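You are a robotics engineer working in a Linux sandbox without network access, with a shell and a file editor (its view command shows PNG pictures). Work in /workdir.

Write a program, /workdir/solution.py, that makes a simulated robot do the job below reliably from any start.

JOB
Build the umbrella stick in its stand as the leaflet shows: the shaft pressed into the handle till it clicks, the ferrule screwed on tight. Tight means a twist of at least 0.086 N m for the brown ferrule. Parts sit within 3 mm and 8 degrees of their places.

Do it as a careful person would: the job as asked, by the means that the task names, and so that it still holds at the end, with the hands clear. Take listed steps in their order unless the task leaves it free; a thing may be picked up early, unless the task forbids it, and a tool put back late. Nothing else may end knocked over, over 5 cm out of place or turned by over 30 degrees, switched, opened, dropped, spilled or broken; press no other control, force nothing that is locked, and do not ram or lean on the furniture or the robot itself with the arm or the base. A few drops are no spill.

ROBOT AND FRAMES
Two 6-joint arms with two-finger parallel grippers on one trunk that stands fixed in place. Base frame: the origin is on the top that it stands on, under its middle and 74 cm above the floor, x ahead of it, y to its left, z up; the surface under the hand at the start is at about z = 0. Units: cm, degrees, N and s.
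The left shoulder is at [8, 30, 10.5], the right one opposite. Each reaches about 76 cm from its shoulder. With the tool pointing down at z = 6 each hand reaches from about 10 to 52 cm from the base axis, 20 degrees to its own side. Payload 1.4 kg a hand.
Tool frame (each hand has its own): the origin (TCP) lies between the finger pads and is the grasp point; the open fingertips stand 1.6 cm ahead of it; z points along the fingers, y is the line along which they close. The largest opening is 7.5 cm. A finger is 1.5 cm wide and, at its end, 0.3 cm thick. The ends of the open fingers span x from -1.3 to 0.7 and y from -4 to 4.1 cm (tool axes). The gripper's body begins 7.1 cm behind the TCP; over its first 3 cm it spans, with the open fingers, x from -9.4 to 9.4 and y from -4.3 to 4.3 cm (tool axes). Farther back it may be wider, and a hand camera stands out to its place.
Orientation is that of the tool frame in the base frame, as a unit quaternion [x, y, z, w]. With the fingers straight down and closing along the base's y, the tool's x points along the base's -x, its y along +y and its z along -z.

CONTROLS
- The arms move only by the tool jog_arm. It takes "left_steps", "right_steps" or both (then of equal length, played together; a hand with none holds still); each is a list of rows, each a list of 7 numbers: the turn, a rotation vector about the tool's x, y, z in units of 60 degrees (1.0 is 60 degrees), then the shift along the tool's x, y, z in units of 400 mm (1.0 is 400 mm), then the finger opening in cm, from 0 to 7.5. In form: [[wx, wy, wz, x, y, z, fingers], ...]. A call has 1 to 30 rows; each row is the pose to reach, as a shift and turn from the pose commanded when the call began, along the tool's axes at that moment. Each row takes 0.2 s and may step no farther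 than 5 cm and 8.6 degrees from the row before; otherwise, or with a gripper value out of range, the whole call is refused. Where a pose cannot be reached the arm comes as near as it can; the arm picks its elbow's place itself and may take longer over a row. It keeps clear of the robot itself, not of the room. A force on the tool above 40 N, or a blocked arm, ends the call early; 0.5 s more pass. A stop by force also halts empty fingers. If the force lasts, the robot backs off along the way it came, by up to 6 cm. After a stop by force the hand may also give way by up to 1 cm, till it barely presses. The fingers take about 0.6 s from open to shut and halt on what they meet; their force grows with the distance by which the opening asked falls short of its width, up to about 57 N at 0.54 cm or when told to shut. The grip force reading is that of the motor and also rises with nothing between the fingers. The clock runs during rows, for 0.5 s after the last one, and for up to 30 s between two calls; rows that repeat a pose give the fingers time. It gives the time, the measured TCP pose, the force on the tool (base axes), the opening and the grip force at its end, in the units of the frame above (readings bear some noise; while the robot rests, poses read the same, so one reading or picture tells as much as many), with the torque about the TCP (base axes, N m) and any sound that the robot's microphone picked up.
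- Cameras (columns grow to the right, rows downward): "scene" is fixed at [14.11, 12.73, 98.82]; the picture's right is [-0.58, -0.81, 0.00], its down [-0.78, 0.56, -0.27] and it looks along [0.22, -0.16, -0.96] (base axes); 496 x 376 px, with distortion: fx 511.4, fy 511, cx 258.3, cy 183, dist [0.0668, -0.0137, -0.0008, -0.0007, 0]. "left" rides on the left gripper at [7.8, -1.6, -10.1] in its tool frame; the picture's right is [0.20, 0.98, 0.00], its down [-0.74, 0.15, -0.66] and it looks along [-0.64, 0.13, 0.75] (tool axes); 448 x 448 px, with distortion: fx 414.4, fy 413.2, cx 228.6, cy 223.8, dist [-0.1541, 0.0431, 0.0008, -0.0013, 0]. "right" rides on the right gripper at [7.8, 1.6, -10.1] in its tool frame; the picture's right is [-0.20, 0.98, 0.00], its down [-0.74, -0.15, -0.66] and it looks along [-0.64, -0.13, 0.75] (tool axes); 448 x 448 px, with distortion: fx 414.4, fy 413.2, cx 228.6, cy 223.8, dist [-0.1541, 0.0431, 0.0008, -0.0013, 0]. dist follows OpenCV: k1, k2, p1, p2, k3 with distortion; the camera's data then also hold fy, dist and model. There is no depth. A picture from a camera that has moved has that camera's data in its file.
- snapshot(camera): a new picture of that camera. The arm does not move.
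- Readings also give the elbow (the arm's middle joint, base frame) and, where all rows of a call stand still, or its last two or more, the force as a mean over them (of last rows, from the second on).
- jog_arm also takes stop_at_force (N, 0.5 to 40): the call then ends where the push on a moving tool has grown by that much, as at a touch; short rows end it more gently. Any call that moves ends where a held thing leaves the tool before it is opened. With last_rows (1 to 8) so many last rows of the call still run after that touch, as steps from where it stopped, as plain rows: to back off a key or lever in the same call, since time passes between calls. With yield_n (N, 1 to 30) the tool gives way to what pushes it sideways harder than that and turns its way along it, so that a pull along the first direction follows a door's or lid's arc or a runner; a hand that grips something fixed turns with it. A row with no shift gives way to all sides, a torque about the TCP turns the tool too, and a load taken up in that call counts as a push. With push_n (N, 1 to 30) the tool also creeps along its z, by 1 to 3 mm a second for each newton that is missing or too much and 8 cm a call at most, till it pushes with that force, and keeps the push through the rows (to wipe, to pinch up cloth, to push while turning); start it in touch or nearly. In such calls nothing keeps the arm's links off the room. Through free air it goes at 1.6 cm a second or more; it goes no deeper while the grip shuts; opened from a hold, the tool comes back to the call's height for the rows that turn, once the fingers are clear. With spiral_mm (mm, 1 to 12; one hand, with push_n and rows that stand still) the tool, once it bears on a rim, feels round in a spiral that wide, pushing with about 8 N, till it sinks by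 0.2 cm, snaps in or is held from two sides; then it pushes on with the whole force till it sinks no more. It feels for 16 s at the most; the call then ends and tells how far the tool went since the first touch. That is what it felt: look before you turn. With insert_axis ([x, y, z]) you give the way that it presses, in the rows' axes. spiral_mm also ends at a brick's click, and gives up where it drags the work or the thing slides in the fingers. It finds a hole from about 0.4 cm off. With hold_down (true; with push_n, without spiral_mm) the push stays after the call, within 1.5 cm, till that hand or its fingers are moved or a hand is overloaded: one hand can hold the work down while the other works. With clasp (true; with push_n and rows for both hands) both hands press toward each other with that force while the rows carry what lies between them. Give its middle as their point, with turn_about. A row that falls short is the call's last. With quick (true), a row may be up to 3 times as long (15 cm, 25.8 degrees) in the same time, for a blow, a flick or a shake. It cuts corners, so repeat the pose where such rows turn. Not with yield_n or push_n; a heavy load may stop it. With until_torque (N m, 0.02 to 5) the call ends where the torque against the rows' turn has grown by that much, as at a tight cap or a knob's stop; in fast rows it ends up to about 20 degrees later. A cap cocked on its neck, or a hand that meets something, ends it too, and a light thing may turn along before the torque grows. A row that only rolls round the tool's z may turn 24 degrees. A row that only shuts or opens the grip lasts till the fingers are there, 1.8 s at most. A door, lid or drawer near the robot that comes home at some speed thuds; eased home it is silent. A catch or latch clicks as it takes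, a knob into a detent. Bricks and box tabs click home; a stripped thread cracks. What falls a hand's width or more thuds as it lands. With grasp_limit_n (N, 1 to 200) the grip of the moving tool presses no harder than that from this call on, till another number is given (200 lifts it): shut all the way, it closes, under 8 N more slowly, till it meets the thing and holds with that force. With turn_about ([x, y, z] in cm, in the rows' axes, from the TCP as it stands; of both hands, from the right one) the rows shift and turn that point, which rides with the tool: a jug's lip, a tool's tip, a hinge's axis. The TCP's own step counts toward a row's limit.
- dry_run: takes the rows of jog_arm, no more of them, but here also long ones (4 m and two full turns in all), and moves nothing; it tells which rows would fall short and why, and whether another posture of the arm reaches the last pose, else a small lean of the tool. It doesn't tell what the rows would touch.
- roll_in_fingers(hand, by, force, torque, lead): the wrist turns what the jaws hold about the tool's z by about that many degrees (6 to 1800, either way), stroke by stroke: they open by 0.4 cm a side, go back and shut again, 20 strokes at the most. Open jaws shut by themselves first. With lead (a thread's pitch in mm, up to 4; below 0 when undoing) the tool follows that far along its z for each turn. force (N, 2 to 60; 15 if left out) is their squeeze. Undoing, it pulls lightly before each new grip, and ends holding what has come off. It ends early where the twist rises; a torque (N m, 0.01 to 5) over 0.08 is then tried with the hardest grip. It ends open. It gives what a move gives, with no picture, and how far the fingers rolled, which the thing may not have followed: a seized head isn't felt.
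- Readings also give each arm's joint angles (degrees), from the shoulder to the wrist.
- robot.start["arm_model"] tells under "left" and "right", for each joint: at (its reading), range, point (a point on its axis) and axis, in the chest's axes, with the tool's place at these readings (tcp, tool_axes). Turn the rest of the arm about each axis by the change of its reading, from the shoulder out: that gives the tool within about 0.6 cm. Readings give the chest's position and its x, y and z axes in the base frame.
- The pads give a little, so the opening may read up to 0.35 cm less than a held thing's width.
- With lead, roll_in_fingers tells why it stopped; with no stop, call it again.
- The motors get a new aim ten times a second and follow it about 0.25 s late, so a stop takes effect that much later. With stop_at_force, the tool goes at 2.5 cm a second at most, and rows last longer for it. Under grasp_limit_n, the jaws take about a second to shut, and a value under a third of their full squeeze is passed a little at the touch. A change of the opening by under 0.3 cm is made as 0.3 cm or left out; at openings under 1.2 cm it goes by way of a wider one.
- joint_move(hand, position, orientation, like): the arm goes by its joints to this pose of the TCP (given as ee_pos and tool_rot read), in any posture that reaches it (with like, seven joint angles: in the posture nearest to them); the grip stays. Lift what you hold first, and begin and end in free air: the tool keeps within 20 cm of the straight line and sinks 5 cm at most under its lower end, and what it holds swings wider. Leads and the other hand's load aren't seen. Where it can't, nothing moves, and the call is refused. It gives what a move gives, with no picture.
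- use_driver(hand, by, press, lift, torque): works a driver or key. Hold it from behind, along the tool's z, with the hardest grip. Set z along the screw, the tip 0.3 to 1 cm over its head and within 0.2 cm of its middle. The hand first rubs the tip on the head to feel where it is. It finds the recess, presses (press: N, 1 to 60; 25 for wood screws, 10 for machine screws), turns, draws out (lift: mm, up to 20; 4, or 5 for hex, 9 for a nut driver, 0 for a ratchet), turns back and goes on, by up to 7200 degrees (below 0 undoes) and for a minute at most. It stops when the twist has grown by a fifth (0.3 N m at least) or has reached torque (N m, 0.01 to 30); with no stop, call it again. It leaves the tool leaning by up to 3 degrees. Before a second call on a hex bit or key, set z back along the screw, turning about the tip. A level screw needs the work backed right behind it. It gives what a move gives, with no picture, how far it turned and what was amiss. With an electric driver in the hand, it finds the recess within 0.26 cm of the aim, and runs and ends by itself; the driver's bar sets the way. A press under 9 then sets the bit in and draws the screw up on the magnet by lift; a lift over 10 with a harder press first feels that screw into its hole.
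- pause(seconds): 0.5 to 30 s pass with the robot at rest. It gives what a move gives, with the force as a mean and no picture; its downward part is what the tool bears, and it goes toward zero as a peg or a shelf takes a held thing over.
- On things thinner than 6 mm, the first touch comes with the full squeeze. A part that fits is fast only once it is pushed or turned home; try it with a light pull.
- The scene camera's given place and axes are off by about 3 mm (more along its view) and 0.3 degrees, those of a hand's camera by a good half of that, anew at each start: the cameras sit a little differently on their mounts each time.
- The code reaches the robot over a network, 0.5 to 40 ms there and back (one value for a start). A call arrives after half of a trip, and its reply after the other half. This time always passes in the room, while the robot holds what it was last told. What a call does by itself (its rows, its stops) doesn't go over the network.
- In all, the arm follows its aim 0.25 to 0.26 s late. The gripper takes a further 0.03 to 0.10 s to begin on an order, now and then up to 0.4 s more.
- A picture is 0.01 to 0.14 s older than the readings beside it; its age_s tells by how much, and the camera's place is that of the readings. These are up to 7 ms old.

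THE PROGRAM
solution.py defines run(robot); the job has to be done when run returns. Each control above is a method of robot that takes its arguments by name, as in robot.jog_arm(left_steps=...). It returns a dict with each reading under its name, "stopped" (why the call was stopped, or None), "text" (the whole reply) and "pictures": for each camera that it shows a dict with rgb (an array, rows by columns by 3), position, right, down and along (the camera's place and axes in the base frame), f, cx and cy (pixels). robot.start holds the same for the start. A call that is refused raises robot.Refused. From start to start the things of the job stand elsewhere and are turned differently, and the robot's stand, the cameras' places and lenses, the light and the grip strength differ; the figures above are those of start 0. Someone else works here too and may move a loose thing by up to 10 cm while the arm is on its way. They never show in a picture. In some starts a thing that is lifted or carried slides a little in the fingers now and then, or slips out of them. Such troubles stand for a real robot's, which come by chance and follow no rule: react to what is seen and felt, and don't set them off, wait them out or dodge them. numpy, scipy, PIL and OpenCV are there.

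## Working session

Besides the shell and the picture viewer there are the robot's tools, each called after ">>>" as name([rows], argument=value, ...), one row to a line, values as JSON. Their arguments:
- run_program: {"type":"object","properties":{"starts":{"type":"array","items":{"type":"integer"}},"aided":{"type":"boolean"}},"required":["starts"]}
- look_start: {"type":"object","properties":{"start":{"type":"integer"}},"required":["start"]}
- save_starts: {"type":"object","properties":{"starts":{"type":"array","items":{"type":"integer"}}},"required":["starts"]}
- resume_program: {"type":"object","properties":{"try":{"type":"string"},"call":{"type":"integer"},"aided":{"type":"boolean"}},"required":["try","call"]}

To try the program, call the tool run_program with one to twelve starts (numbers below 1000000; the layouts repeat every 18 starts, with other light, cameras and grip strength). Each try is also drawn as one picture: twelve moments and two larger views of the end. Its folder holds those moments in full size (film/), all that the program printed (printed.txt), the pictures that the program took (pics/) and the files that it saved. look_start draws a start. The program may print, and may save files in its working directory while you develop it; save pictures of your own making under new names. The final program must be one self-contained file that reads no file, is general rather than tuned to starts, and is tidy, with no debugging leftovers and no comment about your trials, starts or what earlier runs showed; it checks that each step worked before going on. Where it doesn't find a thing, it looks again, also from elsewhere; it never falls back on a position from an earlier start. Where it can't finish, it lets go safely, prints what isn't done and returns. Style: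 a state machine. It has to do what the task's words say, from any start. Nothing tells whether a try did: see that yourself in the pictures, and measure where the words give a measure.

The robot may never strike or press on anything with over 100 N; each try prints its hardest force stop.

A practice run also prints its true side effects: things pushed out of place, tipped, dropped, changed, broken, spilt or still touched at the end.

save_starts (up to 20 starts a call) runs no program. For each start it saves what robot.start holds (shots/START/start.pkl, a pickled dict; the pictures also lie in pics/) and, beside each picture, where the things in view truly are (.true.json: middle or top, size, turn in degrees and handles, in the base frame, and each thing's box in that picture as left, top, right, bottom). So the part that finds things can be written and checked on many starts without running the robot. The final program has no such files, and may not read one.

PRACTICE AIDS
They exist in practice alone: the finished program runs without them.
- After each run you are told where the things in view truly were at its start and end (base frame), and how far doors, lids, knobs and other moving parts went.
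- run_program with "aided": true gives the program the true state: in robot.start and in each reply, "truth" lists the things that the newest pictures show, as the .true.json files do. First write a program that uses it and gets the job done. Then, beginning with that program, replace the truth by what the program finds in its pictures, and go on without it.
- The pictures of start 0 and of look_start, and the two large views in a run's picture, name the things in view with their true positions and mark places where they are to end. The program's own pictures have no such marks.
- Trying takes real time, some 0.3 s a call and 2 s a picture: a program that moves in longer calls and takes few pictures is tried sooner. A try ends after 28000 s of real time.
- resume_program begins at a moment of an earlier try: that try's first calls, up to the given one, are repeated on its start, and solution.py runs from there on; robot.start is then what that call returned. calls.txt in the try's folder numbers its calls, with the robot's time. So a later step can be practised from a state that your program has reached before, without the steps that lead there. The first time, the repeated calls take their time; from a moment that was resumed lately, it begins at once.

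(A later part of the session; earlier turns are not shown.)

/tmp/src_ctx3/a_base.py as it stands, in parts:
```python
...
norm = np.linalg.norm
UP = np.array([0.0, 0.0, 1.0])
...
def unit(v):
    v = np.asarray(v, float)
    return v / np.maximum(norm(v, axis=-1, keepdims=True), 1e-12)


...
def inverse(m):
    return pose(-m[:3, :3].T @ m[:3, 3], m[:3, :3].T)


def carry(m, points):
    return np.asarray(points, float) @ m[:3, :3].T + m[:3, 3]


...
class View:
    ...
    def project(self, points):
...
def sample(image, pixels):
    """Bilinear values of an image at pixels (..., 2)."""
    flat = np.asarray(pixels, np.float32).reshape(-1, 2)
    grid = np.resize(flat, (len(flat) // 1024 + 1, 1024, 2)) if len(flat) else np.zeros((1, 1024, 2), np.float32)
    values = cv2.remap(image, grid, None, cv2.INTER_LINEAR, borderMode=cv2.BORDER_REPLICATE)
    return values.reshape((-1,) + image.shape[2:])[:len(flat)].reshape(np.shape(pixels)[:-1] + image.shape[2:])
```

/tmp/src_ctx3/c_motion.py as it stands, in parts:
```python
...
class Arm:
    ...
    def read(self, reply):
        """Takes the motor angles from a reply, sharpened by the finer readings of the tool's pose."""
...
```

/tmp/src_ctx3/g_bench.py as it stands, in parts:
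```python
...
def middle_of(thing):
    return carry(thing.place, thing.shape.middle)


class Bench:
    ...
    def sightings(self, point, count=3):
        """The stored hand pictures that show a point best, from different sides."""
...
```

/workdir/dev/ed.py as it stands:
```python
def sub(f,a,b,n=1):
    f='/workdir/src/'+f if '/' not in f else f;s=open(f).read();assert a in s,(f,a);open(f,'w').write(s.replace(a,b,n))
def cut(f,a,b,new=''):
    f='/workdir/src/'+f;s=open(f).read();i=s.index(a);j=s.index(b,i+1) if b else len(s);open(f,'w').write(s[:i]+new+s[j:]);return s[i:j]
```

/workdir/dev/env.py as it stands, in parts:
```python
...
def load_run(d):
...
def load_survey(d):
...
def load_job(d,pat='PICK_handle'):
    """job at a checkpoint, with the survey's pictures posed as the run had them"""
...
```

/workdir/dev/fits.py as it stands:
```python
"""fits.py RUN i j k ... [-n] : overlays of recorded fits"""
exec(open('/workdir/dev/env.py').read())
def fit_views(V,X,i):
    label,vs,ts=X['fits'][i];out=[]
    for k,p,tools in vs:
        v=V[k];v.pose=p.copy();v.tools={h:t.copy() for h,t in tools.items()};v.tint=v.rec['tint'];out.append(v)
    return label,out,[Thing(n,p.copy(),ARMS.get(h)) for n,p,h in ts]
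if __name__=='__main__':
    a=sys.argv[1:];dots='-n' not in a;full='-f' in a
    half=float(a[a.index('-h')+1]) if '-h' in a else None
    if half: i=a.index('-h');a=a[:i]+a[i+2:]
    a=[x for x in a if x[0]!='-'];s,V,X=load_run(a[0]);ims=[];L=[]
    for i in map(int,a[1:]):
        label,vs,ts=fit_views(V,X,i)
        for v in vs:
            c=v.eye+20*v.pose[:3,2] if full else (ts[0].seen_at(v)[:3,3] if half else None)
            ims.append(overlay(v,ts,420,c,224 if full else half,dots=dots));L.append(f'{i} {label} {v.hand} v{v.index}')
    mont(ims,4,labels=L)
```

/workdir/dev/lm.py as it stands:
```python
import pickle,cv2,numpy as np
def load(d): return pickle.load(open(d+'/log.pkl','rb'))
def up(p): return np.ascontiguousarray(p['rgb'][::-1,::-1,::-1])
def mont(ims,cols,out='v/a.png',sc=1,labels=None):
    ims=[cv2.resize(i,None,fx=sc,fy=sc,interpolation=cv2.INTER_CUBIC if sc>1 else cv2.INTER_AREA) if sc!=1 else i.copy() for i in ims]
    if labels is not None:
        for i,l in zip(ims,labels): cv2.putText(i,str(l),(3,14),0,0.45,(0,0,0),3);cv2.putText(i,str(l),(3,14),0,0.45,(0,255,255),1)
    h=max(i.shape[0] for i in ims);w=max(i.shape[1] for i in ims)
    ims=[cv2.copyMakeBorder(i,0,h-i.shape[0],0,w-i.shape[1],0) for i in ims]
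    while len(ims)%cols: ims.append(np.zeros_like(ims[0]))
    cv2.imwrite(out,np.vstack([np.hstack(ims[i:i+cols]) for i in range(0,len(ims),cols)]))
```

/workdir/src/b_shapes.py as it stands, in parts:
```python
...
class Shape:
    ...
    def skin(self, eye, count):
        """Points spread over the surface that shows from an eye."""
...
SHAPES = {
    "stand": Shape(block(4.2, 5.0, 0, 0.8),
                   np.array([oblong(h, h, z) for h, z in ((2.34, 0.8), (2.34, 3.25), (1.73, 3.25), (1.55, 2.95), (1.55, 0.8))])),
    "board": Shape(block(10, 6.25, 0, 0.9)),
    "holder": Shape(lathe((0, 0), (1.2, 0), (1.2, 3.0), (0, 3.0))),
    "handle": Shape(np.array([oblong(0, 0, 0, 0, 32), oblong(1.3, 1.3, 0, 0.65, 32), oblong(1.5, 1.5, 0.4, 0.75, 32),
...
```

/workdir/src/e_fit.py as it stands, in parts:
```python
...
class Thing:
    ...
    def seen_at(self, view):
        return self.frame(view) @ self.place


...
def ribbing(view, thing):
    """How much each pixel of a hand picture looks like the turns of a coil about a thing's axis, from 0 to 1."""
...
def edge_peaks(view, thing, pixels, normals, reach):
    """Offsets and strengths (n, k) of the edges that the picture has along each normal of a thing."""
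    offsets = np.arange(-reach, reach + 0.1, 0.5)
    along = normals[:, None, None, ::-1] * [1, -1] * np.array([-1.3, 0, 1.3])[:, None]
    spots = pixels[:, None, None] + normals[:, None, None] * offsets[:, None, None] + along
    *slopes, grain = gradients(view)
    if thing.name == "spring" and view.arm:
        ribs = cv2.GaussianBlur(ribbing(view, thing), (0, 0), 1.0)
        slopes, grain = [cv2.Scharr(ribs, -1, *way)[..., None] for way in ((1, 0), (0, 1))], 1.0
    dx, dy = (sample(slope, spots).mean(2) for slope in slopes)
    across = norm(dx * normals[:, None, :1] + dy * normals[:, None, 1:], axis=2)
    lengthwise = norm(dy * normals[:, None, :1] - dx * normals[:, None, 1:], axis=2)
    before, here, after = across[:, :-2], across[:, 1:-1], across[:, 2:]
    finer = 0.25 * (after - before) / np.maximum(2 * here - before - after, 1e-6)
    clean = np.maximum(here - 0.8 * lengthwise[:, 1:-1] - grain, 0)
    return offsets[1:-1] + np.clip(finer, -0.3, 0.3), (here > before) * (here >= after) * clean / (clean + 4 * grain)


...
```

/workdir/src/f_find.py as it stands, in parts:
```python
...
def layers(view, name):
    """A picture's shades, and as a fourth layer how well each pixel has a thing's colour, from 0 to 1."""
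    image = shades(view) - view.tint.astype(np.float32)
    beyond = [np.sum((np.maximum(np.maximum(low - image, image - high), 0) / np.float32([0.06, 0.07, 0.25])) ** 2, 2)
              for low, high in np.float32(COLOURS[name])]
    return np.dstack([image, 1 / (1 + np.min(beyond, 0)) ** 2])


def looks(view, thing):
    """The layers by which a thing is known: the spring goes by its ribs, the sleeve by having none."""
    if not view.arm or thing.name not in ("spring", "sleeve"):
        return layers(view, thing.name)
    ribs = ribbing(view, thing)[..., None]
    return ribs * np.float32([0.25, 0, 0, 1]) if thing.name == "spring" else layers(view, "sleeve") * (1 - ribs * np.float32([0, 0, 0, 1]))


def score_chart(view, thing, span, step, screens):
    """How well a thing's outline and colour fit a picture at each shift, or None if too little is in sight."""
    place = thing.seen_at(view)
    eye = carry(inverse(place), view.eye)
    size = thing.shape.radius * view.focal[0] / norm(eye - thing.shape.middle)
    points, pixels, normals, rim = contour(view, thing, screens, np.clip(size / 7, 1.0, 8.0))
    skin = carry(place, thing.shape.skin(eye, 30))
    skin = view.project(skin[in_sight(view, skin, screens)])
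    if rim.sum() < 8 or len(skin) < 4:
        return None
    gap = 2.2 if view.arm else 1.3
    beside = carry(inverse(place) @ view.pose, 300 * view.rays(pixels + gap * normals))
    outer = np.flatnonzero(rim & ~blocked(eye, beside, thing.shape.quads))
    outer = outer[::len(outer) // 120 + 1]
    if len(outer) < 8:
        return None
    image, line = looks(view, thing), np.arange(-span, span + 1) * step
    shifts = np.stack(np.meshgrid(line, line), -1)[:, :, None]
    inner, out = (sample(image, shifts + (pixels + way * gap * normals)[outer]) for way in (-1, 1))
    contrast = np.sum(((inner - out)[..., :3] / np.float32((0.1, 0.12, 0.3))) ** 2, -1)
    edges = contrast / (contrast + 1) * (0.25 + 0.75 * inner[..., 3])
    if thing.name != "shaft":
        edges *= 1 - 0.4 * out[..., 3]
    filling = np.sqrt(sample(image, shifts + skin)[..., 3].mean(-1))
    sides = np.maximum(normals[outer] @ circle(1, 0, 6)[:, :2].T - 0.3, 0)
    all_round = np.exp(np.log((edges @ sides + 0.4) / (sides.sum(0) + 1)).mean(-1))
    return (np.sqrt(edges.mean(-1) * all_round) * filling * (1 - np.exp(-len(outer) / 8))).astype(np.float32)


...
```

View /workdir/v/a.png

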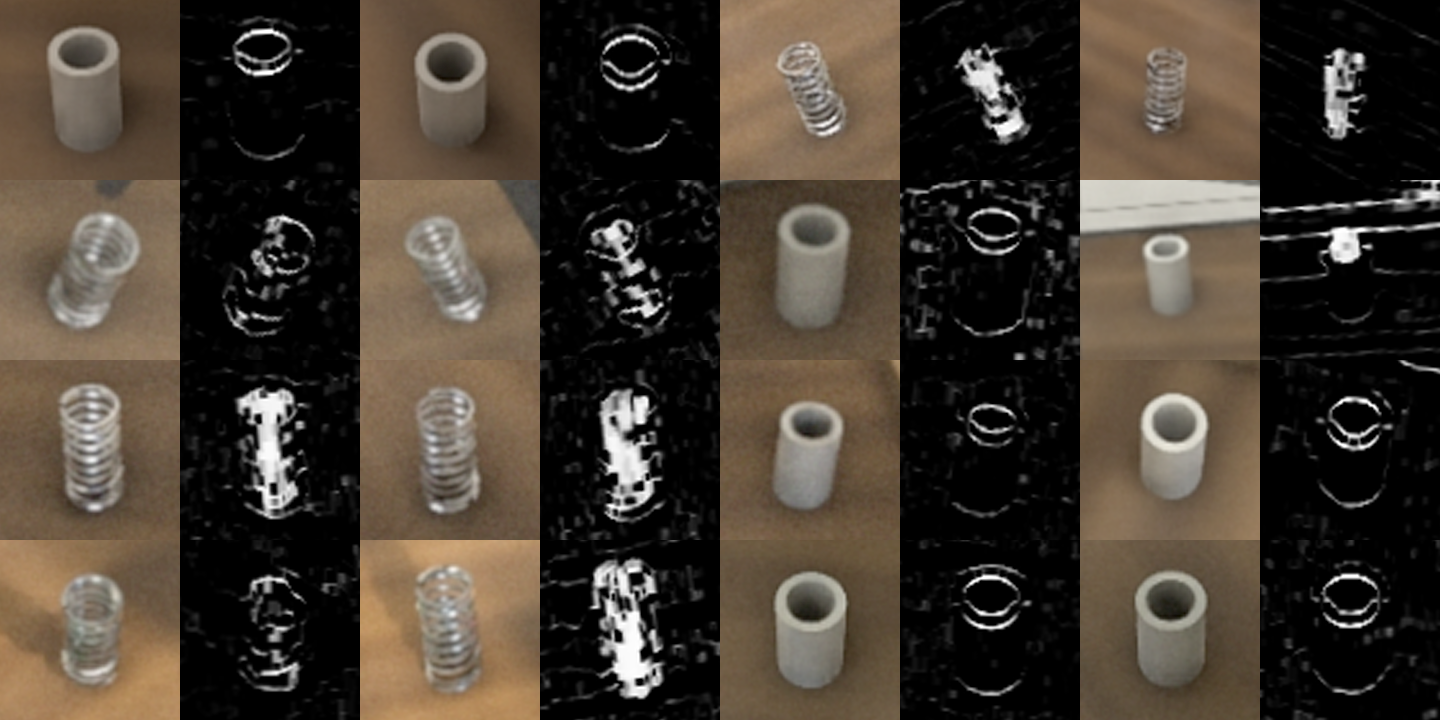

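```bash
cd /workdir; cat > /tmp/b.py <<'E'
exec(open('/workdir/dev/env.py').read())
def rough(view,thing):
    place=thing.seen_at(view);eye=carry(inverse(place),view.eye)
    pts=thing.shape.skin(eye,200);pts=pts[(abs(pts[:,2]-1.0)<0.7)&(unit(pts*[1,1,0])@unit(eye*[1,1,0])>0.6)&(norm(pts[:,:2],axis=1)>.55)]
    g=np.log(view.rgb.astype(np.float32).mean(2)+30);d=cv2.GaussianBlur(g,(0,0),.7)-cv2.GaussianBlur(g,(0,0),1.6)
    px=view.project(carry(place,pts));return np.median(abs(sample(d,px))),np.median(abs(d))
for d in ('014_start2','014_start3','014_start6','014_start9'):
    job,s,V,X=load_job(d);b=job.bench
    for n in('spring','sleeve'):
        t=b.things[n];p=middle_of(t);vs=b.sightings(p,5)
        print(d,n,[(round(norm(v.eye-p)),*(1000*np.array(rough(v,t))).round(1).tolist()) for v in vs])
for d in sorted(glob.glob('runs/01[01]_*')):
    try: b,V,X=load_survey(d[5:])
    except Exception as e: print(d,e);continue
    for n in('spring','sleeve'):
        if n not in b.things: continue
        t=b.things[n];p=middle_of(t);vs=b.sightings(p,5)
        print(d,n,[(round(norm(v.eye-p)),*(1000*np.array(rough(v,t))).round(1).tolist()) for v in vs])
E
python3 /tmp/b.py
```

```text
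014_start2 spring [(21, 5.199999809265137, 3.5999999046325684), (22, 5.0, 3.700000047683716)]
014_start2 sleeve [(29, 52.599998474121094, 7.300000190734863), (34, 26.600000381469727, 4.400000095367432)]
014_start3 spring [(21, 32.5, 7.300000190734863), (26, 30.700000762939453, 7.400000095367432)]
014_start3 sleeve [(22, 7.900000095367432, 7.599999904632568), (35, 9.699999809265137, 4.099999904632568)]
014_start6 spring [(22, 52.400001525878906, 8.100000381469727), (22, 64.5999984741211, 7.599999904632568)]
014_start6 sleeve [(25, 6.800000190734863, 7.800000190734863), (25, 8.5, 5.5), (28, 5.699999809265137, 5.099999904632568), (32, 9.699999809265137, 10.100000381469727)]
014_start9 spring [(22, 43.5, 6.699999809265137), (25, 32.20000076293945, 7.800000190734863)]
014_start9 sleeve [(22, 6.900000095367432, 5.900000095367432), (22, 5.199999809265137, 5.900000095367432)]
runs/011_start12 [Errno 2] No such file or directory: '/workdir/runs/011_start12/views.pkl'
runs/011_start13 spring [(22, 32.5, 7.400000095367432), (32, 18.700000762939453, 7.599999904632568)]
runs/011_start13 sleeve [(22, 7.5, 7.300000190734863), (22, 5.099999904632568, 7.400000095367432)]
runs/011_start14 spring [(30, 64.80000305175781, 7.199999809265137), (34, 54.0, 4.099999904632568)]
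runs/011_start14 sleeve [(27, 7.0, 4.099999904632568), (29, 5.699999809265137, 8.100000381469727)]
runs/011_start3 [Errno 2] No such file or directory: '/workdir/runs/011_start3/views.pkl'
runs/011_start4 [Errno 2] No such file or directory: '/workdir/runs/011_start4/views.pkl'
runs/011_start7 spring [(21, 43.400001525878906, 7.099999904632568), (22, 35.099998474121094, 7.599999904632568)]
runs/011_start7 sleeve [(30, 9.399999618530273, 4.900000095367432), (32, 6.5, 7.800000190734863)]
```

```bash
cd /workdir; python3 - <<'E'
exec(open('/workdir/dev/ed.py').read())
cut('f_find.py','def looks','def score_chart','''def looks(view, thing):
    """The layers by which a thing is known; a spring in the fingers goes by its ribs."""
    if thing.name == "spring" and thing.holder:
        return ribbing(view, thing)[..., None] * np.float32([0.25, 0, 0, 1])
    return layers(view, thing.name)


''')
sub('e_fit.py','if thing.name == "spring" and view.arm:','if thing.name == "spring" and thing.holder:')
E
for s in 2 3 6 9; do grep -A3 "THREAD runner" runs/014_start$s/log.txt | grep measure | cut -c1-220; done; python3 dev/fits.py 014_start6 35 36 37 38 40
```

```text
[304 471s] measure 39 held [-0.06  0.04  0.02] [ 0.1  5.8 -0.2] target [ 0.15 -0.16  0.34] [0.01 0.56] [0.6 0.6 0.6 0.8] rel [-0.05 -0.15 17.75] tilt 6.6 [([35.1, 4.2, 23.8], 2, 79.0)]
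[313 482s] measure 40 held [-0.08  0.01  0.09] [-0.3 -4.8  0.3] target [-0.06 -0.11  0.02] [-0.05  0.69] [0.7 0.6 0.9 0.8] rel [ 0.07  0.01 17.84] tilt 4.0 [([34.9, 4.6, 23.9], 4, 79.0)]
[302 499s] measure 38 held [ 0.06 -0.1  -0.32] [ 0.1 -0.8 -0. ] target [ 0.21 -0.02  0.38] [-0.38  0.26] [0.7 0.8 0.7 0.6] rel [-0.16 -0.23 18.11] tilt 0.7 [([29.8, -0.8, 24.1], 0, -28.0)]
[307 503s] measure 39 held [-0.01 -0.    0.01] [-0.   0.2  0. ] target [-0.02  0.09  0.1 ] [-0.56  0.22] [0.7 0.8 0.7 0.6] rel [ 0.01 -0.06 17.62] tilt 0.0 [([30.0, -0.6, 23.7], 0, -28.0)]
[286 463s] measure 37 held [ 0.02 -0.01 -0.13] [-0.9  4.2  0.5] target [ 0.14 -0.04  0.07] [-0.04  0.25] [0.6 0.8 0.7 0.7] rel [-0.32 -0.01 18.19] tilt 4.6 [([34.7, -0.5, 23.9], 0, -105.0)]
[299 482s] measure 39 held [ 0.01 -0.   -0.12] [ 0.3  4.1 -0.1] target [ 0.11 -0.18  0.26] [0.12 0.25] [0.5 0.6 0.7 0.9] rel [-0.14  0.13 17.82] tilt 4.4 [([35.0, -0.4, 23.8], 1, 93.0)]
[307 490s] measure 40 held [-0.   -0.01 -0.  ] [ 0.4  0.8 -0.2] target [ 0.01 -0.09  0.09] [0.1  0.28] [0.6 0.6 0.6 0.9] rel [-0.12  0.13 17.67] tilt 2.3 [([35.0, -0.4, 23.7], 3, 92.0)]
```

View /workdir/v/a.png

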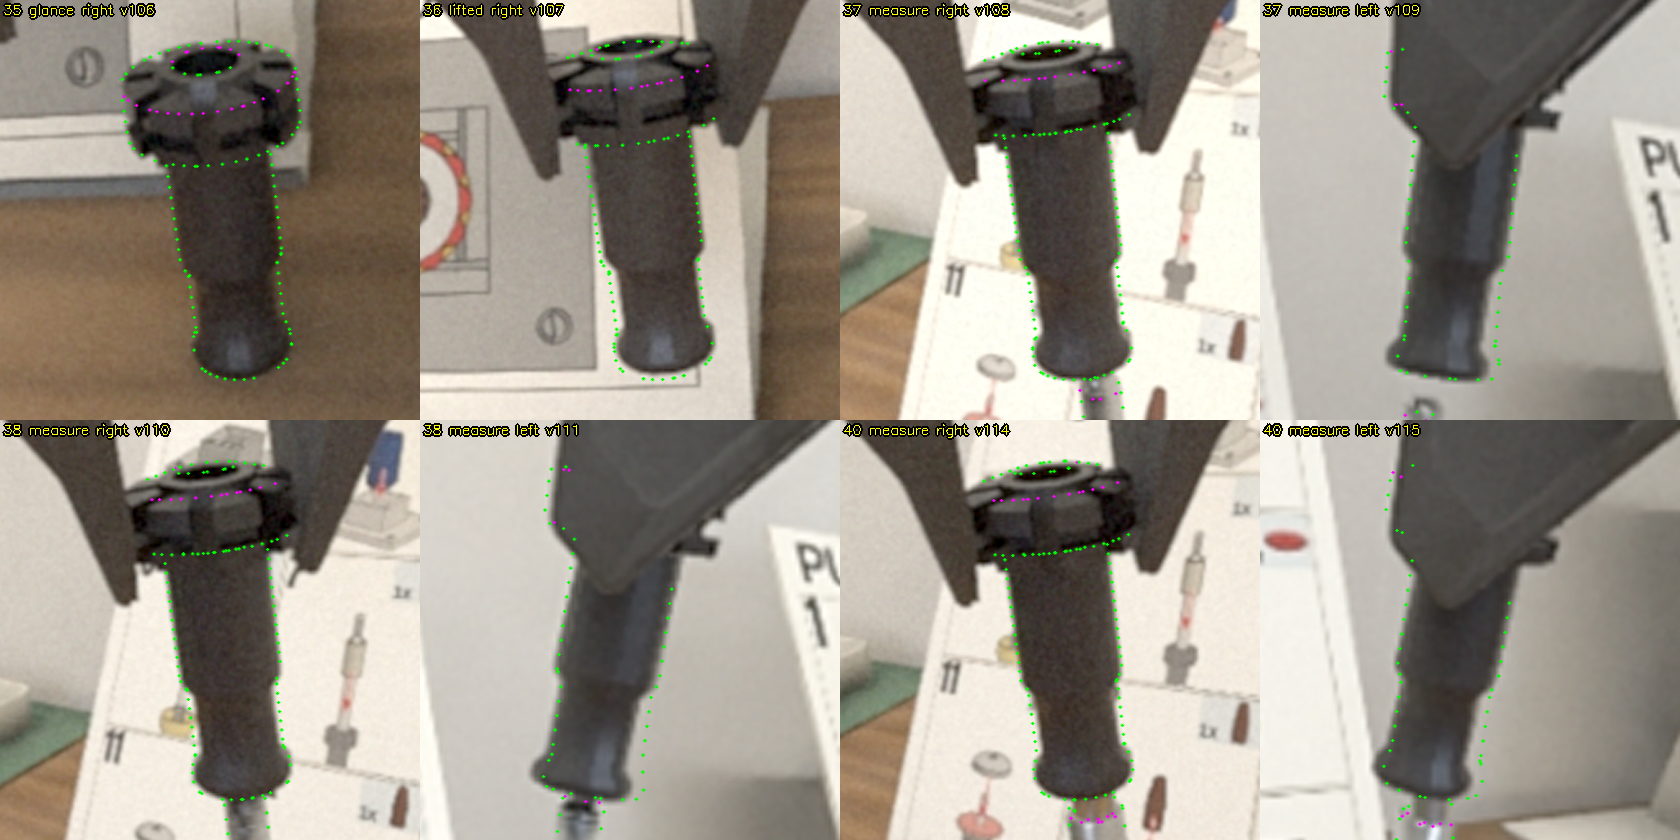

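```bash
cd /workdir; cat > dev/profile.py <<'E'
exec(open('/workdir/dev/fits.py').read().split("if __name__")[0])
runs=sys.argv[1].split(',');names=sys.argv[2:];R=[load_run(d) for d in runs];ims=[]
for n in names:
    sh=SHAPES[n];H=sh.height;half=sh.radius+.45;ppc=int(min(420/(H+.8),420/(2*half)));U,Z=np.meshgrid(np.arange(-half,half,1/ppc),np.arange(H+.4,-.4,-1/ppc))
    acc={0:[],1:[]};W={0:[],1:[]}
    for s,V,X in R:
        I=[i for i,f in enumerate(X['fits']) if f[2][0][0]==n and f[0]=='measure'][:2]
        for i in I:
            l,vs,ts=fit_views(V,X,i);t=ts[0]
            for k,v in enumerate(vs):
                P=t.seen_at(v);e=carry(inverse(P),v.eye);r=unit(np.cross(UP,e))
                px=v.project(carry(P,U[...,None]*r+Z[...,None]*UP)).astype(np.float32);im=cv2.remap(v.rgb[...,::-1].copy(),px[...,0],px[...,1],cv2.INTER_CUBIC)
                acc[k].append(im)
                g=norm(np.gradient(cv2.GaussianBlur(im.astype(np.float32),(0,0),2),axis=1),axis=2);w=[]
                for z in np.arange(.05,H,.15):
                    row=g[int((H+.4-z)*ppc)];prof=sh.lofts[0];rr=norm(prof[:,0,:2],axis=1);zz=prof[:,0,2];top=zz.argmax();rm=np.interp(z,zz[1:top+1]+1e-6*np.arange(top),rr[1:top+1])
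                    a=[U[0][np.argmax(row*(abs(U[0]-sg*rm)<.22))] for sg in(-1,1)];w.append(((a[1]-a[0])/2,rm))
                W[k].append(w)
    print(n,'z    ',np.arange(.05,H,.15));print(n,'model',np.array(W[0])[0,:,1])
    for k in(0,1):
        print(n,'own  ' if k==0 else 'side ',np.median(np.array(W[k])[:,:,0],0))
        im=(255*(np.mean(acc[k],0)/255)**.7).astype(np.uint8)
        for sg in(-1,1):
            cv2.polylines(im,[np.c_[(half+sg*rr)*ppc,(H+.4-zz)*ppc].astype(np.int32)],False,(0,255,0),1)
        o=np.zeros((420,420,3),np.uint8);o[:im.shape[0],:im.shape[1]]=im[:420,:420];ims.append(o)
mont(ims,4)
E
python3 dev/profile.py 014_start2,014_start3,014_start6,014_start9 runner ferrule cup notch cap sleeve washer rosette | cut -c1-200 | grep -v -e washer -e rosette
```

```text
runner z     [0.05 0.2  0.35 0.5  0.65 0.8  0.95 1.1  1.25 1.4  1.55 1.7  1.85 2.   2.15 2.3  2.45 2.6  2.75 2.9  3.05 3.2  3.35 3.5  3.65 3.8  3.95 4.1  4.25 4.4 ]
runner model [0.68 0.68 0.63 0.61 0.61 0.61 0.61 0.61 0.61 0.61 0.69 0.69 0.69 0.69 0.69 0.69 0.69 0.69 0.69 0.69 0.69 0.69 0.69 1.13 1.13 1.13 1.13 1.13 0.96 0.44]
runner own   [0.68 0.68 0.61 0.55 0.54 0.55 0.54 0.54 0.55 0.65 0.68 0.69 0.69 0.69 0.69 0.68 0.69 0.68 0.69 0.69 0.69 0.87 0.67 1.1  1.04 1.08 1.08 1.1  1.02 0.46]
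runner side  [0.67 0.66 0.57 0.54 0.54 0.54 0.54 0.54 0.54 0.58 0.67 0.68 0.68 0.68 0.68 0.68 0.68 0.68 0.68 0.69 0.72 0.76 0.82 1.14 1.11 1.13 1.17 1.21 0.98 0.44]
ferrule z     [0.05 0.2  0.35 0.5  0.65 0.8  0.95 1.1  1.25 1.4  1.55 1.7  1.85 2.   2.15 2.3  2.45 2.6  2.75 2.9  3.05 3.2  3.35 3.5  3.65]
ferrule model [0.78 0.79 0.79 0.8  0.8  0.8  0.8  0.8  0.8  0.8  0.8  0.8  0.79 0.77 0.75 0.73 0.71 0.69 0.67 0.64 0.61 0.58 0.55 0.52 0.48]
ferrule own   [0.79 0.79 0.79 0.79 0.88 0.75 0.72 0.74 0.71 0.7  0.7  0.74 0.75 0.75 0.74 0.71 0.7  0.68 0.65 0.64 0.62 0.6  0.57 0.55 0.54]
ferrule side  [0.8  0.79 0.79 0.81 0.8  0.83 0.82 0.82 0.88 0.93 0.91 0.93 0.91 0.88 0.73 0.71 0.77 0.72 0.76 0.76 0.55 0.59 0.59 0.57 0.47]
cup z     [0.05 0.2  0.35 0.5  0.65 0.8  0.95 1.1  1.25 1.4  1.55 1.7 ]
cup model [1.34 1.47 1.61 1.69 1.75 1.82 1.88 1.9  1.9  1.9  1.9  1.9 ]
cup own   [1.45 1.57 1.71 1.86 1.92 1.83 1.82 1.87 1.9  1.9  1.91 1.95]
cup side  [1.36 1.47 1.59 1.7  1.82 1.89 1.9  1.93 1.92 1.88 1.89 1.92]
notch z     [0.05 0.2  0.35 0.5  0.65 0.8  0.95 1.1  1.25]
notch model [0.73 0.73 0.73 1.18 1.18 1.18 1.18 1.18 0.79]
notch own   [0.68 0.83 0.9  1.2  1.18 1.13 1.1  1.14 0.62]
notch side  [0.68 0.68 0.69 1.17 1.18 1.03 1.16 1.15 0.94]
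cap z     [0.05 0.2  0.35 0.5  0.65]
cap model [1.6  1.6  1.55 1.4  1.15]
cap own   [1.51 1.44 1.56 1.51 1.3 ]
cap side  [1.6  1.6  1.56 1.48 1.27]
sleeve z     [0.05 0.2  0.35 0.5  0.65 0.8  0.95 1.1  1.25 1.4  1.55 1.7  1.85 2.   2.15]
sleeve model [0.69 0.69 0.69 0.69 0.69 0.69 0.69 0.69 0.69 0.69 0.69 0.69 0.69 0.69 0.69]
sleeve own   [0.72 0.69 0.71 0.67 0.77 0.71 0.64 0.64 0.58 0.54 0.54 0.57 0.61 0.61 0.54]
sleeve side  [0.66 0.67 0.68 0.66 0.67 0.66 0.66 0.67 0.77 0.78 0.77 0.74 0.71 0.74 0.73]
```

View /workdir/v/a.png

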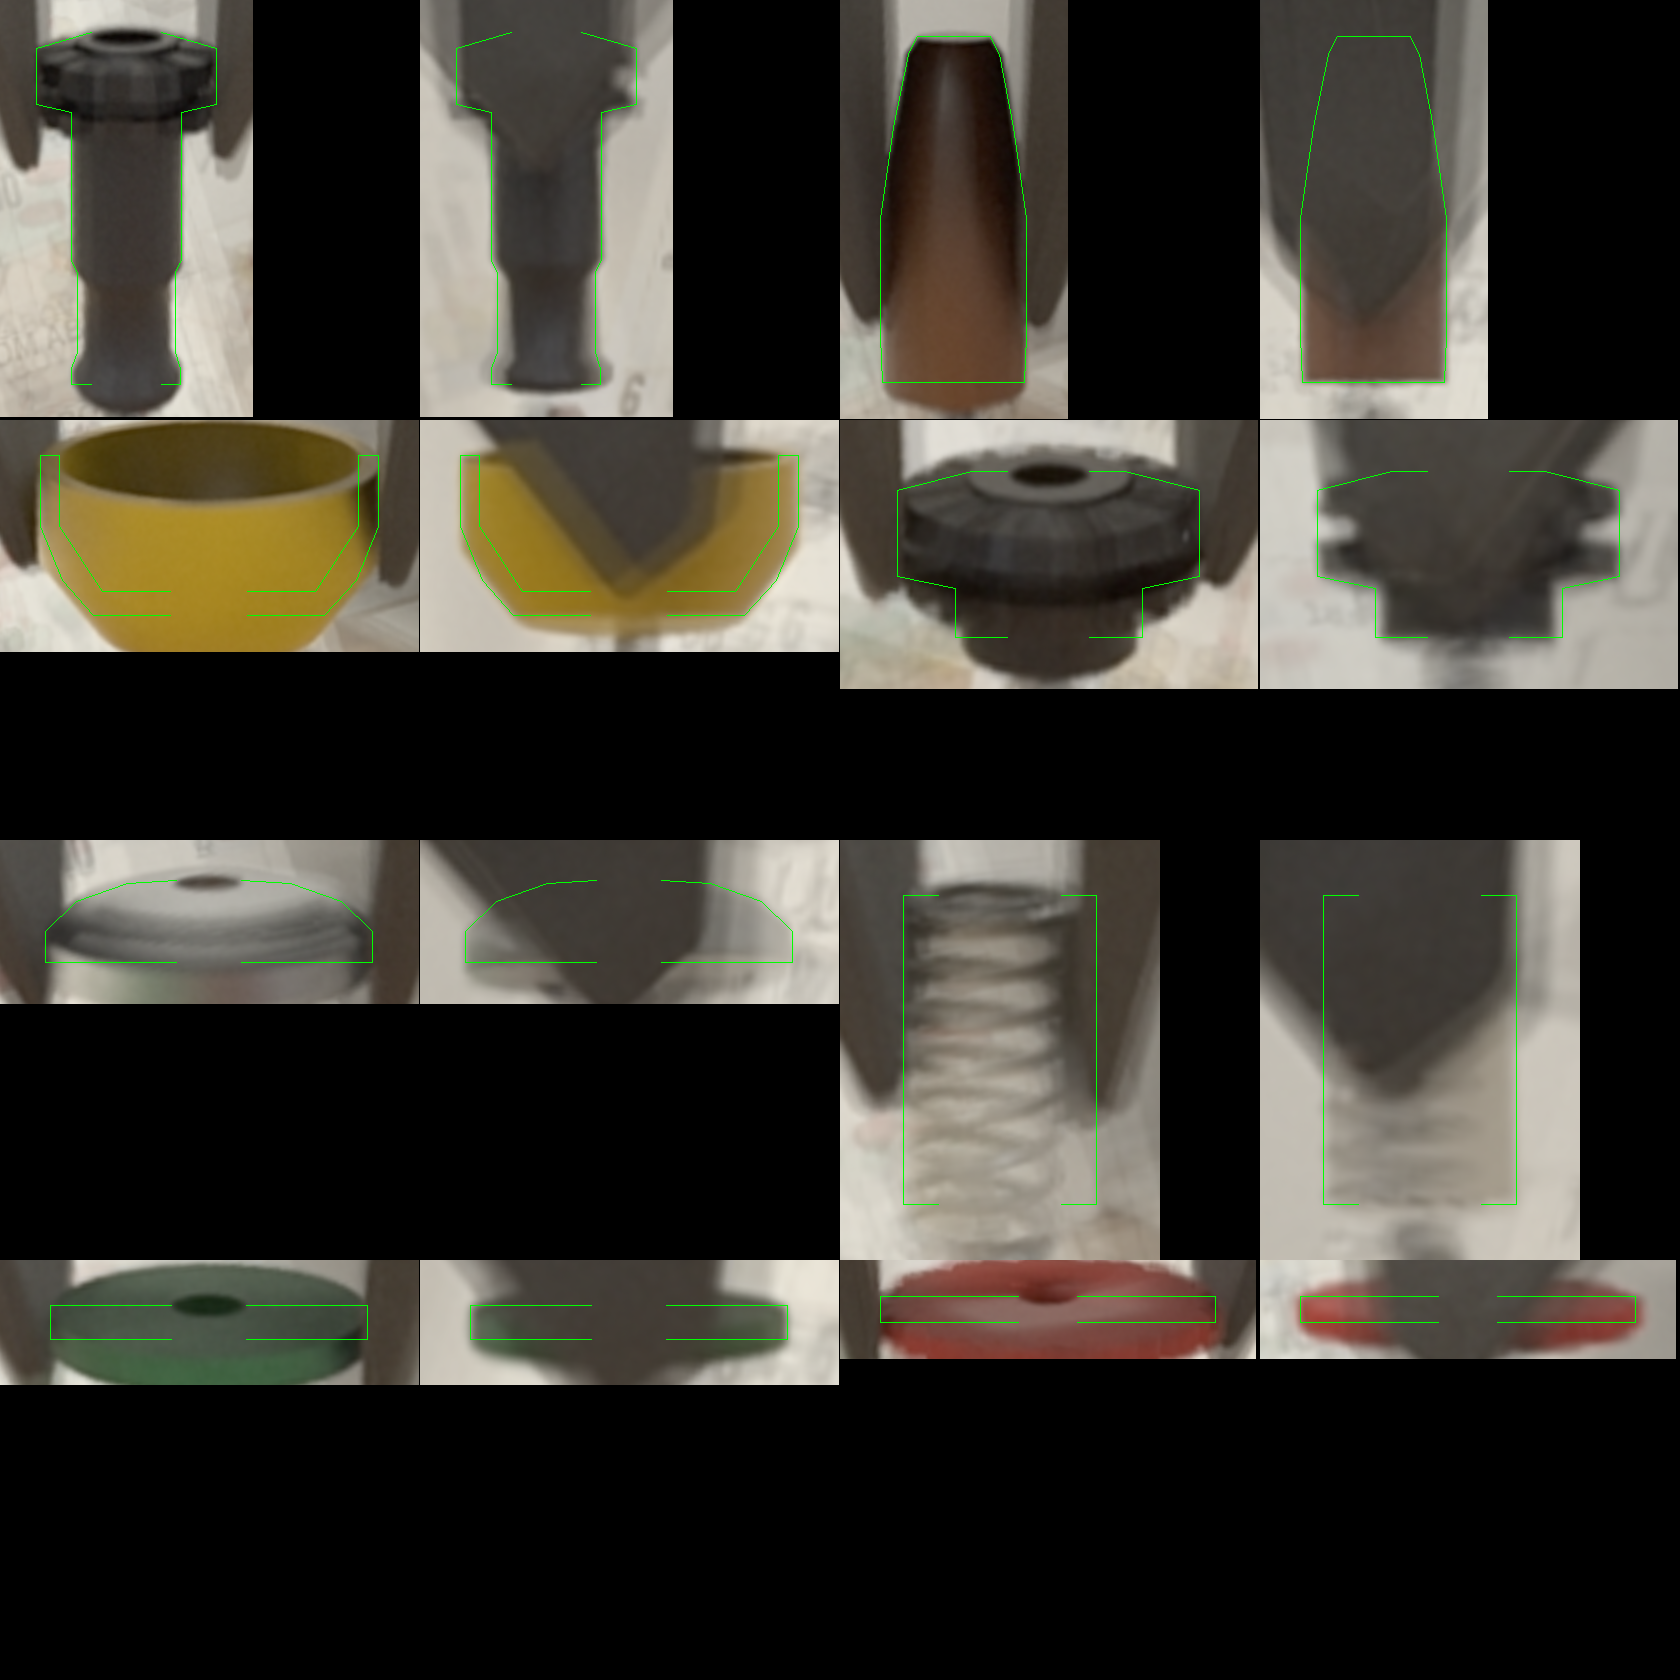

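```bash
cd /workdir; python3 - <<'E'
import json,pickle
for t in json.load(open('shots/6/pics/000_scene.true.json'))['things']: print({k:v for k,v in t.items() if k in('name','size','foot_top_z','centre')})
s,V,X=pickle.load(open('runs/015_start6/views.pkl','rb'))
for t in V[3]['truth']: print({k:v for k,v in t.items() if k in('name','size','foot_top_z','centre')})
E
python3 dev/plan_test.py 7 13 14
```

```text
{'name': 'square blue handle', 'centre': [41.8, -1.0, 2.8], 'size': [3.0, 3.0, 5.6], 'foot_top_z': [0.0, 5.6]}
{'name': 'yellow tip cup', 'centre': [48.0, 3.3, 0.9], 'size': [3.8, 3.8, 1.8], 'foot_top_z': [0.0, 1.8]}
{'name': 'buffer spring', 'centre': [19.3, 16.6, 1.3], 'size': [1.2, 1.2, 2.6], 'foot_top_z': [0.0, 2.6]}
{'name': 'slim runner', 'centre': [49.1, -16.7, 2.2], 'size': [2.3, 2.3, 4.4], 'foot_top_z': [0.0, 4.4]}
{'name': 'white stop sleeve', 'centre': [27.5, -8.9, 1.1], 'size': [1.4, 1.4, 2.2], 'foot_top_z': [0.0, 2.2]}
{'name': 'top notch', 'centre': [23.5, -4.6, 0.7], 'size': [2.4, 2.4, 1.3], 'foot_top_z': [0.0, 1.3]}
{'name': 'green felt washer', 'centre': [37.8, -14.7, 2.1], 'size': [2.8, 2.8, 0.3], 'foot_top_z': [1.9, 2.2]}
{'name': 'red rosette', 'centre': [31.4, 19.4, 2.1], 'size': [3.8, 3.8, 0.3], 'foot_top_z': [1.9, 2.2]}
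{'name': 'silver top cap', 'centre': [25.2, -21.5, 2.3], 'size': [3.2, 3.2, 0.8], 'foot_top_z': [1.9, 2.7]}
{'name': 'short shaft', 'centre': [44.3, 18.5, 9.7], 'size': [0.8, 0.8, 17.5], 'foot_top_z': [0.9, 18.4]}
{'name': 'brown ferrule', 'centre': [49.4, -2.3, 1.9], 'size': [1.6, 1.6, 3.8], 'foot_top_z': [0.0, 3.8]}
{'name': 'teal upper shell', 'centre': [40.8, -30.5, 1.8], 'size': [3.4, 7.8, 1.8], 'foot_top_z': [0.9, 2.7]}
{'name': 'red upper shell', 'centre': [40.8, -36.0, 1.8], 'size': [3.4, 7.8, 1.8], 'foot_top_z': [0.9, 2.7]}
{'name': 'shell board', 'centre': [35.0, -36.0, 0.5], 'size': [17.0, 22.0, 0.9], 'foot_top_z': [0.0, 0.9]}
{'name': 'yellow lower shell', 'centre': [29.6, -30.5, 1.7], 'size': [3.4, 8.5, 1.5], 'foot_top_z': [0.9, 2.4]}
{'name': 'yellow upper shell', 'centre': [40.8, -41.5, 1.8], 'size': [3.4, 7.8, 1.8], 'foot_top_z': [0.9, 2.7]}
{'name': 'square blue handle', 'centre': [35.0, -0.5, 3.6], 'size': [3.0, 3.0, 5.6], 'foot_top_z': [0.8, 6.5]}
{'name': 'yellow tip cup', 'centre': [35.1, -0.5, 7.3], 'size': [3.8, 3.8, 1.8], 'foot_top_z': [6.4, 8.3]}
{'name': 'buffer spring', 'centre': [35.2, -0.5, 8.0], 'size': [1.2, 1.2, 2.6], 'foot_top_z': [6.7, 9.3]}
{'name': 'slim runner', 'centre': [35.2, -0.5, 11.5], 'size': [2.3, 2.3, 4.4], 'foot_top_z': [9.3, 13.7]}
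{'name': 'white stop sleeve', 'centre': [35.3, -0.5, 14.8], 'size': [1.4, 1.4, 2.2], 'foot_top_z': [13.7, 15.9]}
{'name': 'top notch', 'centre': [35.3, -0.4, 18.0], 'size': [2.4, 2.4, 1.3], 'foot_top_z': [17.3, 18.7]}
{'name': 'green felt washer', 'centre': [35.3, -0.4, 18.8], 'size': [2.8, 2.8, 0.3], 'foot_top_z': [18.6, 18.9]}
{'name': 'red rosette', 'centre': [35.3, -0.4, 19.1], 'size': [3.8, 3.8, 0.3], 'foot_top_z': [18.9, 19.3]}
{'name': 'silver top cap', 'centre': [35.3, -0.4, 19.6], 'size': [3.2, 3.2, 0.8], 'foot_top_z': [19.2, 20.1]}
{'name': 'short shaft', 'centre': [35.2, -0.5, 12.6], 'size': [0.8, 0.8, 17.5], 'foot_top_z': [3.8, 21.3]}
{'name': 'brown ferrule', 'centre': [35.4, -0.4, 22.3], 'size': [1.6, 1.6, 3.8], 'foot_top_z': [20.4, 24.2]}
{'name': 'peg board', 'centre': [31.5, -18.1, 1.1], 'size': [12.5, 20.0, 2.2], 'foot_top_z': [0.0, 2.2]}
{'name': 'peg board', 'centre': [37.6, 15.9, 2.0], 'size': [12.5, 20.0, 3.9], 'foot_top_z': [0.0, 3.9]}
{'name': 'stick leaflet', 'centre': [62.8, 3.6, 13.3], 'size': [42.0, 19.3, 26.5], 'foot_top_z': [0.0, 26.5]}
{'name': 'yellow lower shell', 'centre': [29.6, -30.5, 1.7], 'size': [3.4, 8.5, 1.5], 'foot_top_z': [0.9, 2.4]}
{'name': 'teal upper shell', 'centre': [40.8, -30.5, 1.8], 'size': [3.4, 7.8, 1.8], 'foot_top_z': [0.9, 2.7]}
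7 2s HANDLE:aside0.2 sha:r57/2.0 cup:r38/1.3 spr:r38/2.0 run:r38/2.0 sle:r38/1.8 not:r38/1.2 was:l38/1.6 ros:r38/1.6 cap:l38/1.6 fer:r38/1.7
13 1s han:l38/1.7 sha:r57/2.0 cup:l38/1.6 spr:l38/2.0 RUNNER:NONE sle:r38/1.8 not:l38/1.2 was:l38/1.4 ros:r38/1.6 cap:l38/1.6 fer:r38/1.4
14 1s han:l38/2.0 sha:r57/2.0 cup:l38/1.3 spr:l38/2.0 run:r38/2.0 sle:r38/1.2 NOTCH:aside0.9 was:l38/1.6 ros:r38/1.6 cap:l38/1.6 fer:l38/1.7
```

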